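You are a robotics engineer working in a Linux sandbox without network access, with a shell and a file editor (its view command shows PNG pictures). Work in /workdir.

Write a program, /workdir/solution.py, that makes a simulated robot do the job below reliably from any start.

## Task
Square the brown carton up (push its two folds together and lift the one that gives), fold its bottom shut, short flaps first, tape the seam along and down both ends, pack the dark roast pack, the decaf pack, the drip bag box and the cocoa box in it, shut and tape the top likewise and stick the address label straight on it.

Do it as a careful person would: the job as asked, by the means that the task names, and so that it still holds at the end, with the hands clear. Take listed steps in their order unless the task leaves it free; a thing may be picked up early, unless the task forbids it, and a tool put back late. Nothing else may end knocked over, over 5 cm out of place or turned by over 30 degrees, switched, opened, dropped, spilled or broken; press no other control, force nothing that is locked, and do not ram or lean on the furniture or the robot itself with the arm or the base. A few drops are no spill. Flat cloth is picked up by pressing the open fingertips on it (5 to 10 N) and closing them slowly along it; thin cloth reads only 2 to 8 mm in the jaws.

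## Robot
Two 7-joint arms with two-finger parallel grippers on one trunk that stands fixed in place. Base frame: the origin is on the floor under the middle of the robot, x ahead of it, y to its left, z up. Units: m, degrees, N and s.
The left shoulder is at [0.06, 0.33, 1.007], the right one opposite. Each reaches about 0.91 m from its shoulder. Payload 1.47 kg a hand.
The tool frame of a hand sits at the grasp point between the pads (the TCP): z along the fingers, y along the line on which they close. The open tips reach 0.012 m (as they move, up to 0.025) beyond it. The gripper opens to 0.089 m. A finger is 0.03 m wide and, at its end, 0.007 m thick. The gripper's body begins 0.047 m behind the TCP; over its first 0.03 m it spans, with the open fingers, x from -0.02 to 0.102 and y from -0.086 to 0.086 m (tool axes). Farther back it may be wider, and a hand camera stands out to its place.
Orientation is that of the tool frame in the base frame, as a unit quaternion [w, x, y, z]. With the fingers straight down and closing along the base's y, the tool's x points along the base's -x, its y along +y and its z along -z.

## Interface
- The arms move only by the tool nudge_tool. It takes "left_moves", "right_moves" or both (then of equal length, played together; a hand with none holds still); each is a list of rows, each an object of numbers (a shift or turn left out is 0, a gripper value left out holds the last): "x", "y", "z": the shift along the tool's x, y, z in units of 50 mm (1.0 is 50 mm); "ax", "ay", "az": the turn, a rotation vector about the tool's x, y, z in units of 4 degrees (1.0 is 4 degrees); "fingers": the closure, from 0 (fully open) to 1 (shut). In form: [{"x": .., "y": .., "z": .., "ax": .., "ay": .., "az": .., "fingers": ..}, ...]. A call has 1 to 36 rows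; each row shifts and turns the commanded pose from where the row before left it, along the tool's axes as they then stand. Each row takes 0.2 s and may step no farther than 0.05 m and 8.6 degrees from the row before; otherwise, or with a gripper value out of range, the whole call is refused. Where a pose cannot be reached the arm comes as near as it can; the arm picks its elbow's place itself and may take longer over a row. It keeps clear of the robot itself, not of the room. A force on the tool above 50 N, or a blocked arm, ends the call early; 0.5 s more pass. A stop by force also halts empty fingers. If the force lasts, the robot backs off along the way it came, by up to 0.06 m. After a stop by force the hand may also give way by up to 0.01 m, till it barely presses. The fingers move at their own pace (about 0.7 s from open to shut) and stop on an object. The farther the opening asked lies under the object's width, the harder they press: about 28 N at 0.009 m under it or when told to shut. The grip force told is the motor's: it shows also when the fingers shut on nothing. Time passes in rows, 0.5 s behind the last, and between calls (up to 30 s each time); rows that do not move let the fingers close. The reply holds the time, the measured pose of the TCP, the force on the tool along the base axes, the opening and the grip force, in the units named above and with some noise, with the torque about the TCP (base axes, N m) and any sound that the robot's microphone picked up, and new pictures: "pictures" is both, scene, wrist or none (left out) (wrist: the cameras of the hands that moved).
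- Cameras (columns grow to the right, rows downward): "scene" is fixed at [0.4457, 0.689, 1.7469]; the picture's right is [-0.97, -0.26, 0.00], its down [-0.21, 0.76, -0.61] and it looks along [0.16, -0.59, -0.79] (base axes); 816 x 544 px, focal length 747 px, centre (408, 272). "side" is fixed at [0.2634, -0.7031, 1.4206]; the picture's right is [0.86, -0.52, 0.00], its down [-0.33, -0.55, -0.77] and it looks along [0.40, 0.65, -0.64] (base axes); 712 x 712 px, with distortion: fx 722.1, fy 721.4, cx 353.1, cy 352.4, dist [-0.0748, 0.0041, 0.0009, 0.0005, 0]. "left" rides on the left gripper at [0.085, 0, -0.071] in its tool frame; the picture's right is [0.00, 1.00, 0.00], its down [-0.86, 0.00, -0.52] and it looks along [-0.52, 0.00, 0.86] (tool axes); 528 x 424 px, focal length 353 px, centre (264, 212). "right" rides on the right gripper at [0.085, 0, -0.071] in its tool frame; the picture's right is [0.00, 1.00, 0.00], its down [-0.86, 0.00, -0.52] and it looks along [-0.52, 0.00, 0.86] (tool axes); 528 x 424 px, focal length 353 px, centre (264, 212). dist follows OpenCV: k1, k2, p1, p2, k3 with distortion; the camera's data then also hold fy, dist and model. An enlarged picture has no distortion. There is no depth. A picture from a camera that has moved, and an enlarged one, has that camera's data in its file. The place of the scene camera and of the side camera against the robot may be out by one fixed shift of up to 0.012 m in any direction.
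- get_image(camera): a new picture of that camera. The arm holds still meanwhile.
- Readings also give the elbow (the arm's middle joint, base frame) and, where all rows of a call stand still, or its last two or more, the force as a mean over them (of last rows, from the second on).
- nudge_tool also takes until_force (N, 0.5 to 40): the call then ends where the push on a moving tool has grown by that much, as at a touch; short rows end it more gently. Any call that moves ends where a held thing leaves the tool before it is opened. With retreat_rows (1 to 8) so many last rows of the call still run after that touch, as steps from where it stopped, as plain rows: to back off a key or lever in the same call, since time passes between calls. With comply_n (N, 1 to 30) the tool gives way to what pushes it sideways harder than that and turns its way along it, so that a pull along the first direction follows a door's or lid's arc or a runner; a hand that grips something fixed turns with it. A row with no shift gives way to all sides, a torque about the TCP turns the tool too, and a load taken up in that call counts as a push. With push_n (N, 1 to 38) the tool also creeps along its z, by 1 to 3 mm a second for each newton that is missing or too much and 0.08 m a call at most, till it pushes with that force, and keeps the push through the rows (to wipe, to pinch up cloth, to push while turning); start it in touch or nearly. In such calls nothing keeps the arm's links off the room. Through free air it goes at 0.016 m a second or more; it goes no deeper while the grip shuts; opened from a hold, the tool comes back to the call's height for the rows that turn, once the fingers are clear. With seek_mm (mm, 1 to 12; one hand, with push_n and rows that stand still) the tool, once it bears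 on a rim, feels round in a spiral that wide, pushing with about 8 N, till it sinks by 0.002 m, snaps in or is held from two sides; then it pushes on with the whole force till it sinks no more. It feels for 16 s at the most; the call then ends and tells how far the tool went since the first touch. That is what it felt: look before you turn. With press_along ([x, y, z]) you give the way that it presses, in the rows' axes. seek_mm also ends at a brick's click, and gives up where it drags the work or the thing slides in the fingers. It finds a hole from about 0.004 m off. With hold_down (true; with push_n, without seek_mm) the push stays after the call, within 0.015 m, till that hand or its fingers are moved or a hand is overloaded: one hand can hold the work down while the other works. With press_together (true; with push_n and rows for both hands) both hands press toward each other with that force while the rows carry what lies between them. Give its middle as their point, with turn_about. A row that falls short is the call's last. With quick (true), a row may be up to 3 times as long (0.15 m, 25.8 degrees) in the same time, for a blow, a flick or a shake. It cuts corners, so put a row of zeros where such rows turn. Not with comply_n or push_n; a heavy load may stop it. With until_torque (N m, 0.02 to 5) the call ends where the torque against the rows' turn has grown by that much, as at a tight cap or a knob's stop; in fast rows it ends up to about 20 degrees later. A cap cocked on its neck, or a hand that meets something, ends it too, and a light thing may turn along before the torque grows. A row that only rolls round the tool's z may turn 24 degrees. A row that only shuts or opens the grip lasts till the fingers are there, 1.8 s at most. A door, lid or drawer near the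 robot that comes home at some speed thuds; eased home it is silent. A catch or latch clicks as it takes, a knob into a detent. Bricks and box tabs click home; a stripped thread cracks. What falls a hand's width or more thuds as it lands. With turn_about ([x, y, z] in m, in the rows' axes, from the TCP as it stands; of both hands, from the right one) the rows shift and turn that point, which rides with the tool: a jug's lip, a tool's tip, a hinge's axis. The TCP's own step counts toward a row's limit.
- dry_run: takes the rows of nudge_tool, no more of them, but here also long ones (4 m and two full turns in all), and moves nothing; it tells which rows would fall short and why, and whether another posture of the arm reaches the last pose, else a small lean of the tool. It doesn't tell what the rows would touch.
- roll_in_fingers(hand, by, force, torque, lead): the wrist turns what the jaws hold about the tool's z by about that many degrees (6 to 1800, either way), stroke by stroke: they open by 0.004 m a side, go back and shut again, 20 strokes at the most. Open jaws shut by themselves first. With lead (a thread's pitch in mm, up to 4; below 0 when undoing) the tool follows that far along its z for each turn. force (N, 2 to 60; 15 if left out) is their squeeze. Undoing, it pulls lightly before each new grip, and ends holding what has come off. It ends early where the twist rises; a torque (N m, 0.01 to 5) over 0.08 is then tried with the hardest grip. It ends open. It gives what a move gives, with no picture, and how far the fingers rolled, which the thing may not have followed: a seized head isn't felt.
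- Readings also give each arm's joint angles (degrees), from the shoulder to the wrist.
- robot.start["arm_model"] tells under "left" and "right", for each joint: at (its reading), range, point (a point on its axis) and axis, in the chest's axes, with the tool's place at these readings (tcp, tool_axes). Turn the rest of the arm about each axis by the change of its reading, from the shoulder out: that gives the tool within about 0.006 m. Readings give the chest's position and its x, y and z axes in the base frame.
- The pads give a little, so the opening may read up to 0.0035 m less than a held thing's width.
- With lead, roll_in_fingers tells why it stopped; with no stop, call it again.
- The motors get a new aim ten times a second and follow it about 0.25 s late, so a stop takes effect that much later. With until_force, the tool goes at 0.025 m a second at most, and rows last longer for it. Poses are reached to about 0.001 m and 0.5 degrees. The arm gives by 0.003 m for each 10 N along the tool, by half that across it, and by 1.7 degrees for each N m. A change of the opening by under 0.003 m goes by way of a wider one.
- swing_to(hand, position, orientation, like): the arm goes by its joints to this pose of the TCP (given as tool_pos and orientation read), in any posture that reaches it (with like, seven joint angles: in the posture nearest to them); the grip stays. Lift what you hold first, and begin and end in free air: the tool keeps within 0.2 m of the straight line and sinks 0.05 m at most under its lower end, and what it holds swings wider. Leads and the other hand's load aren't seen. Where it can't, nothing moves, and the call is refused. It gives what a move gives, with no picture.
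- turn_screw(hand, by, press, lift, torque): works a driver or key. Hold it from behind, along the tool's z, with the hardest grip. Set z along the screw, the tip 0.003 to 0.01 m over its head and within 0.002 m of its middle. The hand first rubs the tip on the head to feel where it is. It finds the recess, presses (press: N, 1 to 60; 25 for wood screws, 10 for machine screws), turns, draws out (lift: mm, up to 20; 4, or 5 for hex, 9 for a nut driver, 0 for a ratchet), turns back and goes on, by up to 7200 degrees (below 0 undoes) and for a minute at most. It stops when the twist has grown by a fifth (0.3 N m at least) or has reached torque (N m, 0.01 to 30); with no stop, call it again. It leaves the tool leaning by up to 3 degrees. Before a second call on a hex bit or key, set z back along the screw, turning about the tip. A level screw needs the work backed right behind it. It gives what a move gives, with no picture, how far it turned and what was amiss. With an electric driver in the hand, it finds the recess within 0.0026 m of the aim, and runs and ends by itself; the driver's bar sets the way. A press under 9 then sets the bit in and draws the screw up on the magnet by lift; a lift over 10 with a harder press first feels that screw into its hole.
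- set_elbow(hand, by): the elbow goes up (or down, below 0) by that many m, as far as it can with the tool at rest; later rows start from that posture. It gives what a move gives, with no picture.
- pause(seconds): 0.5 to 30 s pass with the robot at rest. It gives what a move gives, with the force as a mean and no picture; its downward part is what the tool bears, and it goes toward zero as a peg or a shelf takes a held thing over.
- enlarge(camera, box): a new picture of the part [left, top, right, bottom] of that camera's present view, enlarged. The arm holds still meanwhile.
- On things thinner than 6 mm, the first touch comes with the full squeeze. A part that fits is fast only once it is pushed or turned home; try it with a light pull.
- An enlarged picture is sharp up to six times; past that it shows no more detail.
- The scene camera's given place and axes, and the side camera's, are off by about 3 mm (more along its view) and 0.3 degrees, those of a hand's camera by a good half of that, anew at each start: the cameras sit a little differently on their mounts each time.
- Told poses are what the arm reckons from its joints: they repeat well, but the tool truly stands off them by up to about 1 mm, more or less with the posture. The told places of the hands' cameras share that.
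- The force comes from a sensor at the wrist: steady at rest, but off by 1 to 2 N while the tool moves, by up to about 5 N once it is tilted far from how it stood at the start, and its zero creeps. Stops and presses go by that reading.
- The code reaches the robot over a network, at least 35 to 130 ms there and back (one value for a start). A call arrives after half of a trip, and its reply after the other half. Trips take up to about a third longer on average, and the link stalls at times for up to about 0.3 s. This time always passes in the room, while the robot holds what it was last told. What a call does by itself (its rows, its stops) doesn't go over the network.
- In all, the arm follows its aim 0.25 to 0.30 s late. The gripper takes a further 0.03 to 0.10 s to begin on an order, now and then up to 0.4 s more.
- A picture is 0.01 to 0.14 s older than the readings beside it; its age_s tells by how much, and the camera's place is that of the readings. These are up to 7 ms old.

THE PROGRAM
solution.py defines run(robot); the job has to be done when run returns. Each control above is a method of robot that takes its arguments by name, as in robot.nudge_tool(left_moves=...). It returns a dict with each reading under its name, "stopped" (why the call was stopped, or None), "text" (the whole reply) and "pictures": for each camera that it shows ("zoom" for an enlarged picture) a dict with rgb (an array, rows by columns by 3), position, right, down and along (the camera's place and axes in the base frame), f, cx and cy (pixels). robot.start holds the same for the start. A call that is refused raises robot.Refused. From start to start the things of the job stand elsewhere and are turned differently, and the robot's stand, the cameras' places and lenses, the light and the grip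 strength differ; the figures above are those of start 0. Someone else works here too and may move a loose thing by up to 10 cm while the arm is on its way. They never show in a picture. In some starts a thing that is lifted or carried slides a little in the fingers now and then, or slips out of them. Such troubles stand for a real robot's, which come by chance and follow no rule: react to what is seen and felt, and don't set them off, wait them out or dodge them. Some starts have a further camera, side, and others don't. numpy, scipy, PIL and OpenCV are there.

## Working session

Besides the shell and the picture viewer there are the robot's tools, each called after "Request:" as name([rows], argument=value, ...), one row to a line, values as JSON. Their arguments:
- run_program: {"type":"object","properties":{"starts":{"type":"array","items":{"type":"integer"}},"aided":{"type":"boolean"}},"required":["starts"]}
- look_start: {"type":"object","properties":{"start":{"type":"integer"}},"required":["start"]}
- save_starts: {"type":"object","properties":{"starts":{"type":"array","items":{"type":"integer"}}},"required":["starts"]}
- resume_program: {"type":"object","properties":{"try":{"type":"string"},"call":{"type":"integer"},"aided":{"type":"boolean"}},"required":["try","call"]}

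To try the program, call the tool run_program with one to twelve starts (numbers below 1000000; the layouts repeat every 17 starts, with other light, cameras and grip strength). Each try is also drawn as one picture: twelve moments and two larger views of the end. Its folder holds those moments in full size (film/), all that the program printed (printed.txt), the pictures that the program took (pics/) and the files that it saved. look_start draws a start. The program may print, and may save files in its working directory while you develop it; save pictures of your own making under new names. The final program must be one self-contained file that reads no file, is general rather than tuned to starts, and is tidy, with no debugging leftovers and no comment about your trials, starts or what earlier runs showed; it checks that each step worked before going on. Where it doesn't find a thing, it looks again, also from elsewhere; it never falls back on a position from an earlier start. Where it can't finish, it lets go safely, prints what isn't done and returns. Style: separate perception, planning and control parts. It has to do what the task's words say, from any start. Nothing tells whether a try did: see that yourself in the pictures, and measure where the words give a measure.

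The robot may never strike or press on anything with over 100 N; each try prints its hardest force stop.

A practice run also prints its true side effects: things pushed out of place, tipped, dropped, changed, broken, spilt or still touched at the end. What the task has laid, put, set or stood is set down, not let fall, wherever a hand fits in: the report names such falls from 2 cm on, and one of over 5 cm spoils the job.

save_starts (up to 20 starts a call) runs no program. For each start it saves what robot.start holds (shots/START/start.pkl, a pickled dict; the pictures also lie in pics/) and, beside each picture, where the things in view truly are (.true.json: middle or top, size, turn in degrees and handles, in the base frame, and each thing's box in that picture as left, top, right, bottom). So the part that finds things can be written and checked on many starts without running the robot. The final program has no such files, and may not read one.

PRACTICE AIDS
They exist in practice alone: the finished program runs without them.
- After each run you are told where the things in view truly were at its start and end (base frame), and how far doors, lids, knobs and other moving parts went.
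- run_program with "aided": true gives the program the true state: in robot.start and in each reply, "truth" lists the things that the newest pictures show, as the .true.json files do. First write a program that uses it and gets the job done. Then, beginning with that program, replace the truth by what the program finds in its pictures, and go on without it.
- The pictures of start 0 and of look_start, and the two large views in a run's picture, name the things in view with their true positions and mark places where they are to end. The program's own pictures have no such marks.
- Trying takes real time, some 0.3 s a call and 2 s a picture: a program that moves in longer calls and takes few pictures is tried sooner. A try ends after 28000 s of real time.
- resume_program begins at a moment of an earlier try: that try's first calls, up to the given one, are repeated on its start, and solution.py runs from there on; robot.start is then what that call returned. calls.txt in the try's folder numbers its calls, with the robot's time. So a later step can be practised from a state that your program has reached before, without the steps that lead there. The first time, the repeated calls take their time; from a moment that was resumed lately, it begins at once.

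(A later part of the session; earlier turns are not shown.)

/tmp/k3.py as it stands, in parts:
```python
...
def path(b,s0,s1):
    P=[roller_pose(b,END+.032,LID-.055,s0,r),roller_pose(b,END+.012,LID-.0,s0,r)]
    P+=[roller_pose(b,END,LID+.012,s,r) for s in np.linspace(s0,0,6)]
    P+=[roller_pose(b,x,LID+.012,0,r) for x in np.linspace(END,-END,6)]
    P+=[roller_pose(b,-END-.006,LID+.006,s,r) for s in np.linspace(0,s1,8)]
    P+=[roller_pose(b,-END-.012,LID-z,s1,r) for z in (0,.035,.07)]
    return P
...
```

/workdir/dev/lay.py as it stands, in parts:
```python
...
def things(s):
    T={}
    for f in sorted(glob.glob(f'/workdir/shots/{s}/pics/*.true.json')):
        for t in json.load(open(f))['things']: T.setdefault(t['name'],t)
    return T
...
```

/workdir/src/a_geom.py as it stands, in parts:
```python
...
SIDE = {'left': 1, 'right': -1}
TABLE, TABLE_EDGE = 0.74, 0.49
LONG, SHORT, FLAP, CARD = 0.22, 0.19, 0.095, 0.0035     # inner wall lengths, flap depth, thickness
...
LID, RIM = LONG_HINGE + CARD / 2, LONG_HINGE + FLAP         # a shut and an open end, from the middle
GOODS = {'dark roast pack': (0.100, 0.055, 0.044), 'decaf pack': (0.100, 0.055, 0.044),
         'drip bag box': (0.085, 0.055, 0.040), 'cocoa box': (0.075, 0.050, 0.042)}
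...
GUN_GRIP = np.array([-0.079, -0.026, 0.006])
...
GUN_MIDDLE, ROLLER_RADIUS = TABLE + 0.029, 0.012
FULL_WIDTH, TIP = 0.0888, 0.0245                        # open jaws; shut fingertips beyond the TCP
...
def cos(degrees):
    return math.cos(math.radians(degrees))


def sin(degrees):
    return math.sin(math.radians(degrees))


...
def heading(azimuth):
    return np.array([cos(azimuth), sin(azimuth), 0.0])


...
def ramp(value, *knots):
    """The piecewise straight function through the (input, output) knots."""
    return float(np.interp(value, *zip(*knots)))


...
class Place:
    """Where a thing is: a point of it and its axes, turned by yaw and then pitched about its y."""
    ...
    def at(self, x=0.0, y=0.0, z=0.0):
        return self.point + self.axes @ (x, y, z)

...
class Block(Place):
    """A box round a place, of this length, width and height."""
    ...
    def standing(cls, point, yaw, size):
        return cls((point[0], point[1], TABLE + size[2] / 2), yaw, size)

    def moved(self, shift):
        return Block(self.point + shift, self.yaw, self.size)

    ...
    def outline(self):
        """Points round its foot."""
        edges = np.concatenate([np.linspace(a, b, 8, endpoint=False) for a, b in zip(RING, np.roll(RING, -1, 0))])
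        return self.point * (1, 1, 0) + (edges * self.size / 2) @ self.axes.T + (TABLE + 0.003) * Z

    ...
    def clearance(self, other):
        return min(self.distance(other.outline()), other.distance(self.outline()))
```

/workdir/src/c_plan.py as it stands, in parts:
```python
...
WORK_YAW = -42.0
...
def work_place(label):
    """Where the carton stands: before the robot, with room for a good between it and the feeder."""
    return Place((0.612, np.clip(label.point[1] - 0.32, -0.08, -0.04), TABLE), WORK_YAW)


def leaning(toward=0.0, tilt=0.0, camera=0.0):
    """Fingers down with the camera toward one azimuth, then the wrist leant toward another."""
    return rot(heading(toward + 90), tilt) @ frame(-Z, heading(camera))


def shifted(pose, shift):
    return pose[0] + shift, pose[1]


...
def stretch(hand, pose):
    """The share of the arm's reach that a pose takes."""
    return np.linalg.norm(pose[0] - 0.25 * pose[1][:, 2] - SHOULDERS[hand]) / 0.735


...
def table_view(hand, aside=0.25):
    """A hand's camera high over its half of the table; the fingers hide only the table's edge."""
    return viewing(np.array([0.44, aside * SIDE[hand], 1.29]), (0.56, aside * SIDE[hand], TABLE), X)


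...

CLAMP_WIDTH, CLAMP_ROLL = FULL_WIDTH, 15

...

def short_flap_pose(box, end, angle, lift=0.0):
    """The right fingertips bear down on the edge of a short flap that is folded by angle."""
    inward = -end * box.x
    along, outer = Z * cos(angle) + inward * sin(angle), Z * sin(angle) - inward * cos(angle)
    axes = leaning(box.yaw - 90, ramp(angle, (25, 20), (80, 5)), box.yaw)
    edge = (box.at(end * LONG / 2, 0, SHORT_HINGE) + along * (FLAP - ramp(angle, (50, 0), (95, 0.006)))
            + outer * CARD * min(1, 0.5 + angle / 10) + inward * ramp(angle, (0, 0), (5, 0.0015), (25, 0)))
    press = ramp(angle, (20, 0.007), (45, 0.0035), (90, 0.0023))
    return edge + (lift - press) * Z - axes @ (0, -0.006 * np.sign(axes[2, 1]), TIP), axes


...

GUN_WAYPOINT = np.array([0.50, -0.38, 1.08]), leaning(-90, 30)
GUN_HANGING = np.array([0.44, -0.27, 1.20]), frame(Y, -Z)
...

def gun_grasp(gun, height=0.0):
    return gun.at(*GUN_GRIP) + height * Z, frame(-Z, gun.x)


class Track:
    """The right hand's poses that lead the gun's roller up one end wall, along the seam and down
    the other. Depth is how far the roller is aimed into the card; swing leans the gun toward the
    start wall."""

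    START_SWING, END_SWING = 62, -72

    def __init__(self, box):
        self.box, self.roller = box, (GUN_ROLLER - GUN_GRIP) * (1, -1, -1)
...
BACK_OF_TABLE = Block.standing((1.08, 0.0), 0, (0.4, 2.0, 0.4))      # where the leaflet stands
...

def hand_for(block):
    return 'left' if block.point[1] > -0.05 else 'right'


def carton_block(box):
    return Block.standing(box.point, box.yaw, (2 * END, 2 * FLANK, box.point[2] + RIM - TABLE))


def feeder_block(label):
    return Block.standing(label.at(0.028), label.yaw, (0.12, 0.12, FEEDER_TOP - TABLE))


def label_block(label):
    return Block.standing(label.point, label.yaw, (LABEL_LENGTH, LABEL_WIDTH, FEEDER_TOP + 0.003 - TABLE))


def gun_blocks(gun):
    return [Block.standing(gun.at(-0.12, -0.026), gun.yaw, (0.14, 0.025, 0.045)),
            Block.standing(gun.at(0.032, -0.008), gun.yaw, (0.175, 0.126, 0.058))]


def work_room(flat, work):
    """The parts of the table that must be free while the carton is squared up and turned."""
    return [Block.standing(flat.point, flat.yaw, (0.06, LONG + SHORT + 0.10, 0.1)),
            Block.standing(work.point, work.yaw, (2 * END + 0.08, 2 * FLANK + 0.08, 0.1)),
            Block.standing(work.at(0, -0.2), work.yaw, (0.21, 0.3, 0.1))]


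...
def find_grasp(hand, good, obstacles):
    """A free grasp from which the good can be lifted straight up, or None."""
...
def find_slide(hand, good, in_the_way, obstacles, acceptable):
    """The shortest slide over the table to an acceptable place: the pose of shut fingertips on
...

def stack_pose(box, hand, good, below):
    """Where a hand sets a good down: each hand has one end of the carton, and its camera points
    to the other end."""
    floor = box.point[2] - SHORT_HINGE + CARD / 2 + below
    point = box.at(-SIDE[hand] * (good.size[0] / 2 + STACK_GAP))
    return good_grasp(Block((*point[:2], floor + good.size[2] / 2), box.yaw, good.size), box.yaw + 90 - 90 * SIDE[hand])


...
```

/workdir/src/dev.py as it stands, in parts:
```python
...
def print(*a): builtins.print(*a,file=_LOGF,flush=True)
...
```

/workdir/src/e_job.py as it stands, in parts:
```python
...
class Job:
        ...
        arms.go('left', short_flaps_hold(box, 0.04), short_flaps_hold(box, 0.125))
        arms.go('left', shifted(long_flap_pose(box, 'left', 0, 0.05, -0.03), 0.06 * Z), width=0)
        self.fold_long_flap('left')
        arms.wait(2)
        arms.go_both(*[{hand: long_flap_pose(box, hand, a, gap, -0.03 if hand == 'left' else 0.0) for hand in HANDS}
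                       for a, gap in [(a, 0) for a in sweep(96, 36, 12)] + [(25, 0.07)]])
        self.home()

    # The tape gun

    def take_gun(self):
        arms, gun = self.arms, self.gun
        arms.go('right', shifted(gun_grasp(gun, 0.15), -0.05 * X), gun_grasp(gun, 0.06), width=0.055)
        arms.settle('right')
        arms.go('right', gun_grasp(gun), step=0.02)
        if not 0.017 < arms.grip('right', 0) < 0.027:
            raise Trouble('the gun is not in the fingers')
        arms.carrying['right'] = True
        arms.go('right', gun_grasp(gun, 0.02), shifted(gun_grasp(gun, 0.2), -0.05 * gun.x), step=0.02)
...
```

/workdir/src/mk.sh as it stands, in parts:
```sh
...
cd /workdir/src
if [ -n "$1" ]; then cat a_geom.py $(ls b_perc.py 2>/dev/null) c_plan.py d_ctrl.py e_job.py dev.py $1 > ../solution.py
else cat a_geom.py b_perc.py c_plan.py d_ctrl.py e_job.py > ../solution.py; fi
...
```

View /tmp/a.png

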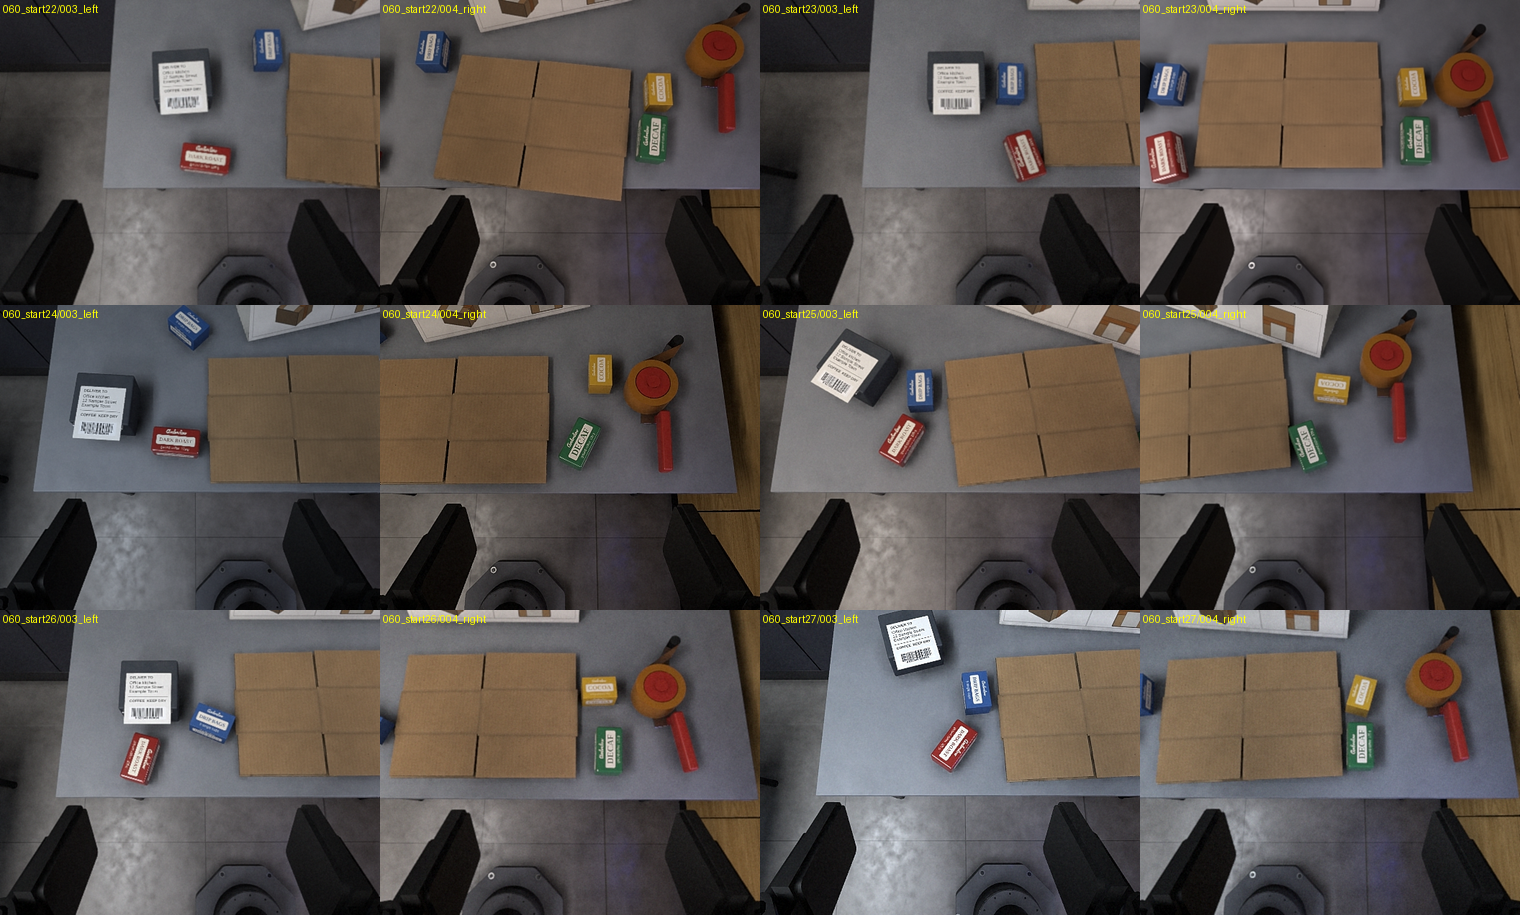

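View /tmp/b.png

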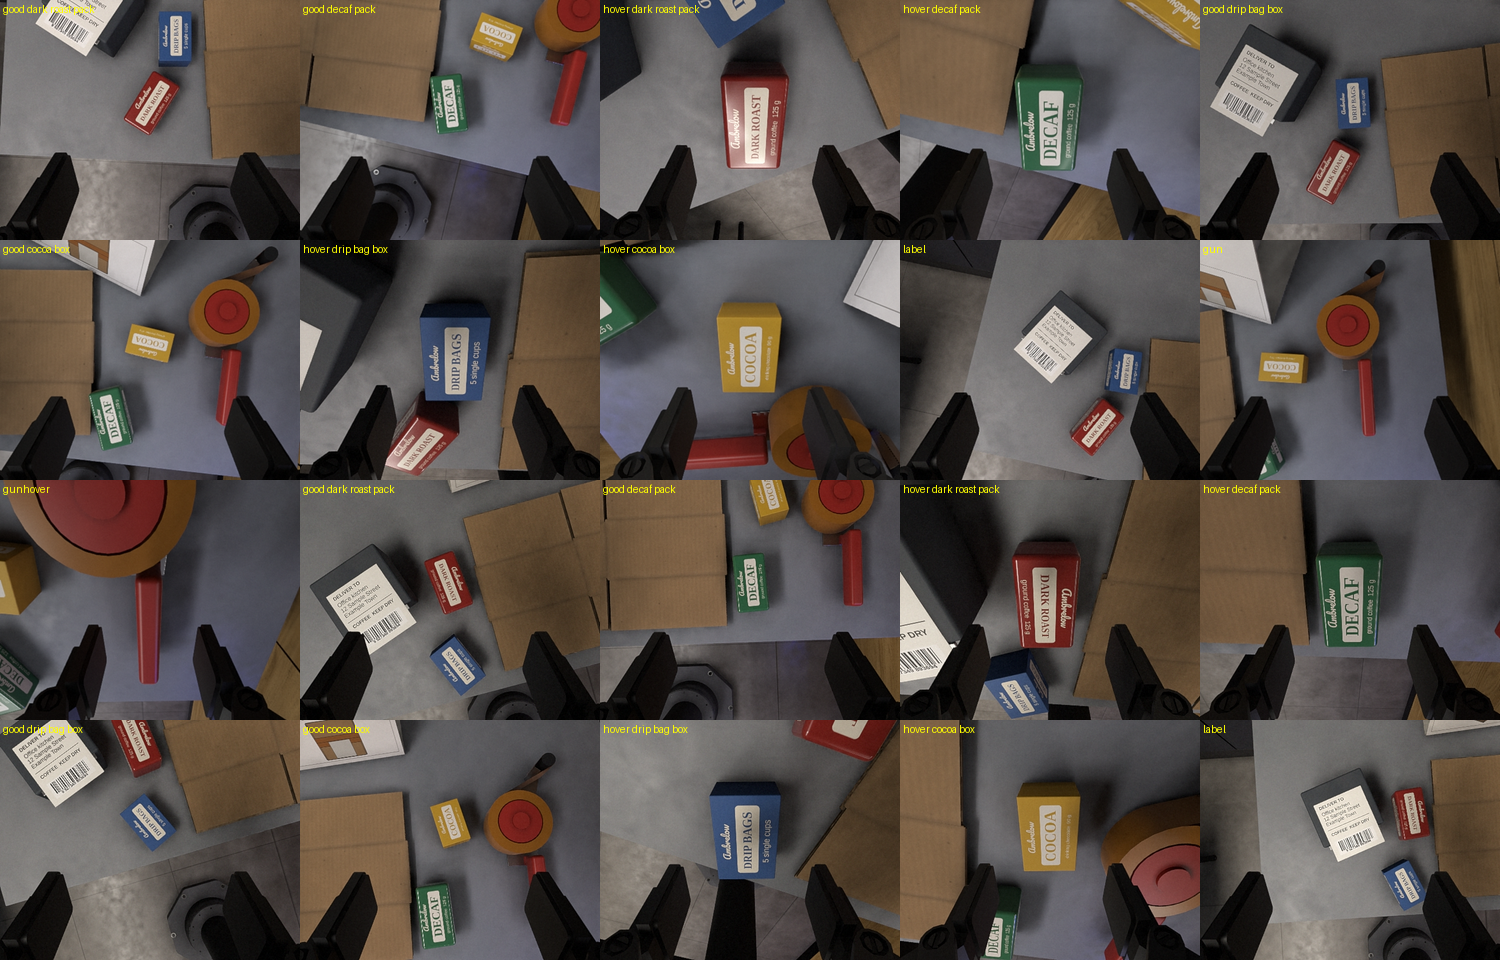

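```bash
cd /workdir; for r in 023 024 025 036 037; do echo == $r; head -c 600 runs/${r}_start7/calls.txt | head -3;  done; sed -n 1,24p runs/036_start7/calls.txt | cut -c1-110; grep -n "rw=" runs/023_start7/printed.txt runs/024_start7/printed.txt | tail -22 | cut -c1-170
```

```text
== 023
1 3.7 s swing_to
2 7.1 s swing_to
3 10.2 s nudge_tool
== 024
1 3.7 s swing_to
2 7.1 s swing_to
3 10.2 s nudge_tool
== 025
1 3.7 s swing_to
2 7.1 s swing_to
3 10.2 s nudge_tool
== 036
1 3.7 s swing_to
2 7.1 s swing_to
3 10.2 s nudge_tool
== 037
1 3.7 s swing_to
2 7.1 s swing_to
3 10.2 s nudge_tool
1 3.7 s swing_to
2 7.1 s swing_to
3 10.2 s nudge_tool
4 11.8 s nudge_tool
5 13.2 s nudge_tool
6 17.1 s nudge_tool
7 19.7 s nudge_tool
8 27.3 s nudge_tool
9 31.1 s nudge_tool
10 32.7 s nudge_tool
11 34.6 s nudge_tool
12 36.6 s nudge_tool
13 37.6 s nudge_tool
14 38.6 s nudge_tool
15 54.2 s pause
16 61.0 s nudge_tool
17 61.0 s get_image
18 62.3 s nudge_tool
19 64.3 s swing_to
20 67.1 s swing_to
21 67.2 s get_image
22 70.9 s nudge_tool
23 72.1 s nudge_tool
24 72.9 s nudge_tool
runs/023_start7/printed.txt:4:   carton [0.656, 0.099, 0.761] -90.0 10 19.7 kb=0.0 kt=0.0 kw=168.5 lb=0.0 lt=0.0 lw=11.5 rb=0.0 rt=0.0 rw=11.5
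runs/023_start7/printed.txt:6:   carton [0.654, 0.085, 0.853] 90.0 97 27.3 kb=0.0 kt=0.0 kw=82.6 lb=0.0 lt=0.0 lw=97.4 rb=0.1 rt=0.0 rw=97.4
runs/023_start7/printed.txt:8:   carton [0.654, 0.084, 0.853] 90.0 98 31.1 kt=0.0 kw=82.1 fb=0.0 ft=0.0 lb=0.0 lt=0.0 lw=97.9 rw=97.9
runs/023_start7/printed.txt:10:   carton [0.653, 0.054, 0.847] 90.0 110 32.7 kt=0.0 kw=70.0 fb=0.0 ft=0.0 lb=0.0 lt=0.0 lw=110.0 rw=110.0
runs/023_start7/printed.txt:12:   carton [0.649, 0.028, 0.839] 91.0 123 34.6 kw=58.0 fb=0.0 ft=0.0 lb=0.0 lt=0.0 lw=122.0 rb=0.1 rt=0.1 rw=122.0
runs/023_start7/printed.txt:14:   carton [0.65, 0.011, 0.829] 90.0 131 36.6 kw=49.3 fb=0.0 ft=0.0 lb=0.0 lt=0.0 lw=130.7 rb=0.1 rt=0.1 rw=130.7
runs/023_start7/printed.txt:16:   carton [0.65, 0.008, 0.826] 90.0 133 37.6 kw=47.2 fb=0.0 ft=0.0 lb=0.0 lt=0.0 lw=132.8 rb=0.1 rt=0.1 rw=132.8
runs/023_start7/printed.txt:18:   carton [0.65, 0.07, 0.853] 90.0 97 40.4 kt=0.0 kw=82.9 fb=0.0 ft=0.0 lb=0.0 lt=0.0 lw=97.1 rw=97.1
runs/023_start7/printed.txt:20:   carton [0.65, 0.106, 0.851] -90.0 78 43.2 kt=0.0 kw=102.0 fb=0.0 ft=0.0 lb=0.0 lt=0.0 lw=78.0 rw=78.0
runs/023_start7/printed.txt:22:   carton [0.65, 0.131, 0.842] -90.0 64 None rw=64.5
runs/024_start7/printed.txt:2:   carton [0.65, 0.008, 0.826] 90.0 133 38.6 kw=47.2 fb=0.0 ft=0.0 lb=0.0 lt=0.0 lw=132.8 rb=0.1 rt=0.1 rw=132.8
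runs/024_start7/printed.txt:4:   carton [0.65, 0.087, 0.853] -90.0 88 None rb=0.1 rt=0.1 rw=132.8
runs/024_start7/printed.txt:6:   carton [0.65, 0.013, 0.83] 90.0 130 73.4 kw=50.5 fb=0.0 ft=0.0 lb=0.0 lt=0.0 lw=129.5 rb=0.1 rt=0.1 rw=129.5
runs/024_start7/printed.txt:8:   carton [0.651, 0.003, 0.823] 90.0 135 74.4 kw=45.0 fb=0.0 ft=0.0 lb=0.0 lt=0.0 lw=135.0 rb=0.1 rt=0.1 rw=135.0
runs/024_start7/printed.txt:10:   carton [0.65, 0.075, 0.853] 90.0 93 None lb=0.0 rb=0.1 rt=0.1 rw=135.0
runs/024_start7/printed.txt:12:   carton [0.65, 0.011, 0.83] 90.0 129 94.9 kw=50.7 fb=0.0 ft=0.0 lb=0.0 lt=0.0 lw=129.3 rb=0.1 rt=0.1 rw=129.3
runs/024_start7/printed.txt:14:   carton [0.651, 0.002, 0.823] 90.0 135 95.9 kw=45.0 fb=0.0 ft=0.0 lb=0.0 lt=0.0 lw=135.0 rb=0.1 rt=0.1 rw=135.0
runs/024_start7/printed.txt:16:   carton [0.649, 0.064, 0.853] 90.0 98 None lb=0.0 rb=0.1 rt=0.1 rw=135.0
runs/024_start7/printed.txt:18:   carton [0.65, 0.01, 0.83] 90.0 129 129.9 kw=51.3 fb=0.0 ft=0.0 lb=0.0 lt=0.0 lw=128.7 rb=0.1 rt=0.1 rw=128.7
```

```bash
cd /workdir; tail -22 runs/024_start7/solution.py | cut -c1-260; cat /tmp/stage.py | head -40; cat src/x7.py | head -20
```

```text
            if e>1e-3: continue
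            for _ in range(25):
                pp,RR,P,A=s.chain(q); J=np.vstack([np.cross(A,pp-P).T,0.3*A.T]); n=np.linalg.svd(J)[2][-1]
                t=-(n@(w*(q-pref)))/(n@(w*n))
                if abs(t)<0.01: break
                q2,e2=s.ik(p,R,q+n*np.clip(t*0.6,-.2,.2))
                if e2>1e-3: break
                q=q2
            c=w@(q-pref)**2
            if best is None or c<best[0]: best=(c,q)
        return None if best is None else np.degrees(best[1])
def run(robot):
    b=Rob(robot); u=-Y; zl=0.0032; B=np.array([0.655,0.09,0.74])
    def M(a,r,off=0,t=45):
        R=frame(-Z*cs(t)+u*sn(t),y=u); n=-sn(a)*u-cs(a)*Z
        return B-r*cs(a)*u+(zl+r*sn(a))*Z+off*n-R@np.array([0,0.006,0.0245]),R
    for top,wait in ((135,15),(138,0.5),(138,15)):
        b.path(left=[M(a,.2,.004) for a in (top-1,top)]); b.carton()
        b.last=robot.pause(seconds=wait); b.say(['left'])
        b.path(left=[M(a,.2,.004) for a in np.linspace(top,55,28)[1:]],say=False); b.see(); b.carton()
        b.last=robot.pause(seconds=5); b.by('left',0.001*Z,say=False); b.carton()
        b.path(left=[M(a,.2,.004) for a in np.linspace(55,132,28)[1:]],say=False); b.carton()
import sys,time; sys.path.insert(0,'/workdir/dev')
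from lay import things
for f in ('a_geom','c_plan'): exec(open(f'/workdir/src/{f}.py').read())
GUN={0:(.72,-.52,0),1:(.69,-.46,10),2:(.69,-.51,10),3:(.69,-.48,0),4:(.7,-.45,0),5:(.69,-.57,10),7:(.679,-.435,-2),8:(.7,-.43,0),9:(.69,-.46,10),10:(.69,-.47,10),11:(.69,-.52,10),14:(.69,-.58,10),15:(.7,-.49,0),16:(.72,-.53,0)}
ims=[]
for s in range(17):
    T=things(s); t0=time.time()
    c=T['brown carton']; u=heading(c['yaw']); flat=Block.standing(np.array(c['centre'])+0.095*u,c['yaw']+90,(0.302,0.414,0.008))
    goods={n:Block.standing(T[n]['centre'],T[n]['yaw'],z) for n,z in GOODS.items()}
    label=Place(T['address label']['centre'],T['address label']['yaw']+90)
    g=(*T['red tape gun']['centre'][:2],T['red tape gun']['yaw']) if 'red tape gun' in T else GUN[s]; p=Place([g[0],g[1],GUN_MIDDLE],g[2]); gun=Place(p.at(0.0355,0.0085),g[2])
    fixed=[feeder_block(label)]+gun_blocks(gun); room=work_room(flat); future=carton_block(Place(WORK_POINT+LID*Z,WORK_YAW))
    im=np.full((230,390,3),255,np.uint8); px=lambda P:np.c_[(0.6-P[:,1])*300,(1.1-P[:,0])*300].round().astype(np.int32)
    def draw(b,col,th=1):
        P=px(b.outline()); cv2.fillPoly(im,[P],col) if th<0 else cv2.polylines(im,[P],True,col,th)
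    draw(flat,(200,170,120),-1); [draw(b,(90,90,90),-1) for b in fixed]; draw(label_block(label),(200,200,200),-1); [draw(b,(0,0,0)) for b in room+[future]]
    COL=dict(zip(GOODS,((200,0,0),(0,150,0),(0,0,220),(230,200,0)))); [draw(b,COL[n]) for n,b in goods.items()]
    out=[]
    for rep in range(2):
      for n in GOODS:
        good=goods[n]; h=hand_for(good); others=[b for m,b in goods.items() if m!=n]
        ok=lambda b:all(b.clearance(r)>0 for r in room) and b.point[0]<0.81
        if all(good.clearance(r)>0 for r in room): continue
        r=find_slide(h,good,others+fixed+[flat],others+fixed+[label_block(label)],ok)
        if r is None: out.append(n[:4]+' NONE'); continue
        goods[n]=good.moved(r[1]); out.append('%s %s'%(n[:4],(r[1][:2]*100).round().astype(int)))
    [draw(b,COL[n],-1) for n,b in goods.items()]
    out.append('||')
    for n in GOODS:
        good=goods.pop(n); h=hand_for(good); others=list(goods.values()); obs=others+fixed+[label_block(label),future]
        if find_grasp(h,good,obs) is None:
            r=find_slide(h,good,others+fixed+[future],obs,lambda b:find_grasp(h,b,obs) is not None)
            if r is None: out.append(n[:4]+' NONE'); continue
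            out.append('%s %s'%(n[:4],(r[1][:2]*100).round().astype(int))); draw(good.moved(r[1]),COL[n],2)
    print(s,'%.1fs'%(time.time()-t0),' '.join(out))
    cv2.line(im,(0,183),(390,183),(0,0,0)); cv2.putText(im,str(s),(5,20),0,.6,(0,0,0),2); ims.append(im[:215])
ims+=[ims[0]*0]*3
cv2.imwrite('/workdir/v/a.png',np.vstack([np.hstack(ims[i:i+4]) for i in range(0,20,4)])[:,:,::-1])
def run(robot):
    _note(robot.start); j=Job(robot); a=j.arms; start7(j)
    try:
        j.box=true_box(a,TABLE+LID)
        j.take_gun(); j.tape(); j.return_gun(); box=j.box
        a.go('left',viewing(box.at(-0.27,0.05,0.25),box.at(-0.11,0,0.0))); a.picture('left'); j.home('left')
        a.go('right',viewing(box.at(0.20,-0.22,0.25),box.at(0.11,0,0.0))); a.picture('right'); j.home('right')
    except Trouble as e: print('TROUBLE',e); a.picture('scene')
```

```bash
cd /workdir/src; python3 - <<'EOF'
s=open('c_plan.py').read()
s=s.replace("(0.56, aside * SIDE[hand], TABLE), X)","(0.60, aside * SIDE[hand], TABLE), X)")
s=s.replace('''CLAMP_WIDTH, CLAMP_ROLL''','''# Squaring up. The hinge is the crease on the table between the flat carton's two lower walls.

FOLD_HEIGHT = {'left': 0.0032, 'right': 0.010}       # where a fingertip bites into its fold
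SQUEEZE, OVERBEND = 0.022, 134


def hinge_of_flat(flat):
    return Place(flat.at(0, (SHORT - LONG) / 2) * (1, 1, 0) + TABLE * Z, flat.yaw)


def hinge_of_tube(tube, angle):
    return Place(tube.at(0, (SHORT - LONG * cos(angle)) / 2) * (1, 1, 0) + TABLE * Z, tube.yaw)


def squaring_slide(hinge):
    """How far the carton is drawn to the left while it opens, to end before the robot."""
    return float(np.clip(0.065 - hinge.point[1], 0.07, 0.17))


def fold_pose(hinge, hand, aside, height, tilt):
    axes = leaning(hinge.yaw + 90 * SIDE[hand], tilt, hinge.yaw)
    return hinge.at(0, aside, height + FOLD_HEIGHT[hand]) - axes @ (0, 0.006 * SIDE[hand], TIP), axes


def squeezing(hinge, gap, height=0.0):
    """The shut fingertips outside the two folds."""
    return {'left': fold_pose(hinge, 'left', LONG + gap, height, 12),
            'right': fold_pose(hinge, 'right', -SHORT - gap, height, 12)}


def opening(hinge, angle, slide):
    """The left fold is lifted by angle while it stays pushed toward the right one."""
    along, across = ramp(angle, (6, 0.022), (20, 0.0073), (80, 0.0073), (95, 0.0036)), ramp(angle, (0, 0), (20, 0.0014))
    inward = along * cos(angle) + across * sin(angle)
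    down = max(0, along * sin(angle) - across * cos(angle)) * min(1, angle / 20) / 3
    aside = ramp(angle, (30, 0), (90, slide))
    return {'left': fold_pose(hinge, 'left', aside + LONG * cos(angle) - inward, LONG * sin(angle) - down,
                              ramp(angle, (20, 12), (90, 45))),
            'right': fold_pose(hinge, 'right', aside - SHORT + max(0, inward), ramp(angle, (20, 0), (80, 0.002)),
                               ramp(angle, (20, 12), (80, 42)))}


def bending(hinge, angle, radius=0.2, gap=0.004):
    """The left fingertips on the left wall, which stands at this angle."""
    return fold_pose(hinge, 'left', radius * cos(angle) + gap * sin(angle), radius * sin(angle) - gap * cos(angle), 45)


# Carrying the carton between both hands

CLAMP_WIDTH, CLAMP_ROLL''',1)
s=s.replace('''def short_flap_pose''','''# Folding and holding the flaps

def short_flap_pose''',1)
s=s.replace('''GUN_WAYPOINT =''','''# The tape gun

GUN_WAYPOINT =''',1)
old=s[s.index("def gun_grasp"):s.index("class Track")]
s=s.replace(old,'''def gun_grasp(gun, height=0.0):
    """The hand round the gun's handle, leant toward its tail as far as the reach needs."""
    poses = [(gun.at(*GUN_GRIP) + TIP * (cos(tilt) - 1) * Z / 2, leaning(gun.yaw + 180, tilt, gun.yaw))
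             for tilt in range(0, 36, 3)]
    grasp = next((pose for pose in poses if stretch('right', shifted(pose, 0.02 * Z)) < 0.97), poses[-1])
    poses = [shifted(grasp, height * Z - back * gun.x) for back in np.linspace(0, height, 11)]
    return next((pose for pose in poses if stretch('right', pose) < 0.97), poses[-1])


''')
old=s[s.index("def hand_for"):s.index("def carton_block")]
s=s.replace(old,'''def share_out(goods):
    """The hand for each good: the left one takes the two that lie on the left."""
    names = sorted(goods, key=lambda name: -goods[name].point[1])
    return dict(zip(names, ('left', 'left', 'right', 'right')))


''')
s=s.replace('''def stack_pose(''','''def find_clearing(hand, good, solid, label, flat, work):
    """A slide that takes a good out of the work room, if possible to where it can be picked up."""
    room, obstacles = work_room(flat, work), solid + [label_block(label)]
    later = obstacles + [carton_block(Place(work.point + LID * Z, work.yaw))]

    def outside(there):
        return all(there.clearance(block) > 0 for block in room)

    def handy(there):
        return outside(there) and find_grasp(hand, there, later) is not None

    in_the_way = solid + [flat, BACK_OF_TABLE]
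    return (find_slide(hand, good, in_the_way, obstacles, handy)
            or find_slide(hand, good, in_the_way, obstacles, outside))


def stack_pose(''',1)
open('c_plan.py','w').write(s)
EOF
cat > /tmp/stage.py <<'EOF'
import sys,time,glob,pickle; sys.path.insert(0,'/workdir/dev')
from lay import things
for f in ('a_geom','c_plan'): exec(open(f'/workdir/src/{f}.py').read())
GUN={0:(.72,-.52,0),1:(.69,-.46,10),2:(.69,-.51,10),3:(.69,-.48,0),4:(.7,-.45,0),5:(.758,-.583,-6),6:(.689,-.561,10),7:(.679,-.435,-2),8:(.743,-.385,-1),9:(.69,-.46,10),10:(.71,-.495,6),11:(.702,-.51,-1),12:(.751,-.523,-13),13:(.689,-.461,10),14:(.686,-.601,19),15:(.751,-.489,15),16:(.828,-.527,1)}
ims=[]
for s in range(17):
    T=things(s); t0=time.time()
    c=T['brown carton']; u=heading(c['yaw']); flat=Block.standing(np.array(c['centre'])+0.095*u,c['yaw']+90,(0.302,0.414,0.008))
    goods={n:Block.standing(T[n]['centre'],T[n]['yaw'],z) for n,z in GOODS.items()}; H=share_out(goods)
    label=Place(T['address label']['centre'],T['address label']['yaw']+90); work=work_place(label)
    g=(*T['red tape gun']['centre'][:2],T['red tape gun']['yaw']) if 'red tape gun' in T else GUN[s]; p=Place([g[0],g[1],GUN_MIDDLE],g[2]); gun=Place(p.at(0.0355,0.0085),g[2])
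    fixed=[feeder_block(label)]+gun_blocks(gun); room=work_room(flat,work); future=carton_block(Place(work.point+LID*Z,WORK_YAW))
    im=np.full((230,390,3),255,np.uint8); px=lambda P:np.c_[(0.6-P[:,1])*300,(1.1-P[:,0])*300].round().astype(np.int32)
    def draw(b,col,th=1):
        P=px(b.outline()); cv2.fillPoly(im,[P],col) if th<0 else cv2.polylines(im,[P],True,col,th)
    draw(flat,(200,170,120),-1); [draw(b,(90,90,90),-1) for b in fixed]; draw(label_block(label),(200,200,200),-1); [draw(b,(0,0,0)) for b in room+[future]]
    COL=dict(zip(GOODS,((200,0,0),(0,150,0),(0,0,220),(230,200,0)))); [draw(b,COL[n]) for n,b in goods.items()]
    out=[]
    for rep in range(2):
      for n in GOODS:
        good=goods[n]; h=H[n]; others=[b for m,b in goods.items() if m!=n]
        if all(good.clearance(r)>0 for r in room): continue
        r=find_clearing(h,good,others+fixed,label,flat,work)
        if r is None: out.append(n[:4]+' NONE'); continue
        goods[n]=good.moved(r[1]); out.append('%s %s'%(n[:4],(r[1][:2]*100).round().astype(int)))
    [draw(b,COL[n],-1) for n,b in goods.items()]
    out.append('||')
    for n in GOODS:
        good=goods.pop(n); h=H[n]; others=list(goods.values()); obs=others+fixed+[label_block(label),future]
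        if find_grasp(h,good,obs) is None:
            r=find_slide(h,good,others+fixed+[future],obs,lambda b:find_grasp(h,b,obs) is not None)
            if r is None: out.append(n[:4]+' NONE'); continue
            out.append('%s %s'%(n[:4],(r[1][:2]*100).round().astype(int))); draw(good.moved(r[1]),COL[n],2)
    gg=gun_grasp(gun); print(s,'%.1fs'%(time.time()-t0),' '.join(out),'gun tilt %.0f'%np.degrees(np.arccos(-gg[1][2,2])),'%.2f'%stretch('right',gun_grasp(gun,0.2)),np.round(gun_grasp(gun,0.2)[0]-gg[0],2))
    cv2.line(im,(0,183),(390,183),(0,0,0)); cv2.putText(im,str(s),(5,20),0,.6,(0,0,0),2); ims.append(im[:215])
ims+=[ims[0]*0]*3
cv2.imwrite('/tmp/a.png',np.vstack([np.hstack(ims[i:i+4]) for i in range(0,20,4)])[:,:,::-1])
EOF
cp /tmp/stage.py ../dev/stage.py; python3 /tmp/stage.py
```

```text
0 0.6s deca [-3 -3] drip [3 1] || dark [ 0 -6] drip [ 2 -3] coco [-4  2] gun tilt 0 0.93 [0.  0.  0.2]
1 0.2s coco [7 2] || dark [-3 -1] gun tilt 0 0.88 [0.  0.  0.2]
2 0.5s drip [2 1] coco [2 2] || drip [ 1 -3] coco [-1  3] gun tilt 0 0.90 [0.  0.  0.2]
3 0.3s deca [-3 -2] drip [ 1 -2] || dark [-2 -2] coco [-1  2] gun tilt 0 0.88 [0.  0.  0.2]
4 0.3s deca [ 4 -4] drip [-2  2] || coco [-1  3] gun tilt 0 0.88 [0.  0.  0.2]
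5 0.2s deca [-2 -3] || drip [-7  4] gun tilt 0 0.95 [-0.04  0.    0.2 ]
6 0.7s dark [2 8] drip [2 1] coco [-2 -1] || drip [-1 -4] coco [0 3] gun tilt 0 0.92 [0.  0.  0.2]
7 0.4s deca [ 3 -3] || drip [-10  -3] coco [0 3] gun tilt 0 0.85 [0.  0.  0.2]
8 0.3s deca [ 3 -9] drip [ 2 -1] || gun tilt 0 0.92 [0.  0.  0.2]
9 0.1s drip [-3  1] coco [3 0] || gun tilt 0 0.88 [0.  0.  0.2]
10 0.1s drip [-1  4] coco [ 4 -2] || gun tilt 0 0.92 [0.  0.  0.2]
11 0.4s dark [3 3] deca [-3  0] || dark [ 1 -3] drip [-2  2] coco [0 3] gun tilt 0 0.91 [0.  0.  0.2]
12 0.3s deca [-1 -4] || drip [-14   0] gun tilt 0 0.97 [0.  0.  0.2]
13 0.4s coco [-2 -1] || drip [-3  5] coco [0 3] gun tilt 0 0.88 [0.  0.  0.2]
14 0.2s dark [3 6] deca [-1 -2] drip [-2  1] || gun tilt 0 0.95 [0.  0.  0.2]
15 0.2s deca [-2 -2] || coco [-1  3] gun tilt 0 0.95 [-0.02 -0.01  0.2 ]
16 0.5s deca [-2 -1] drip [ 2 -1] || dark [-3  0] coco [-10   3] gun tilt 12 0.95 [-0.04 -0.    0.2 ]
```

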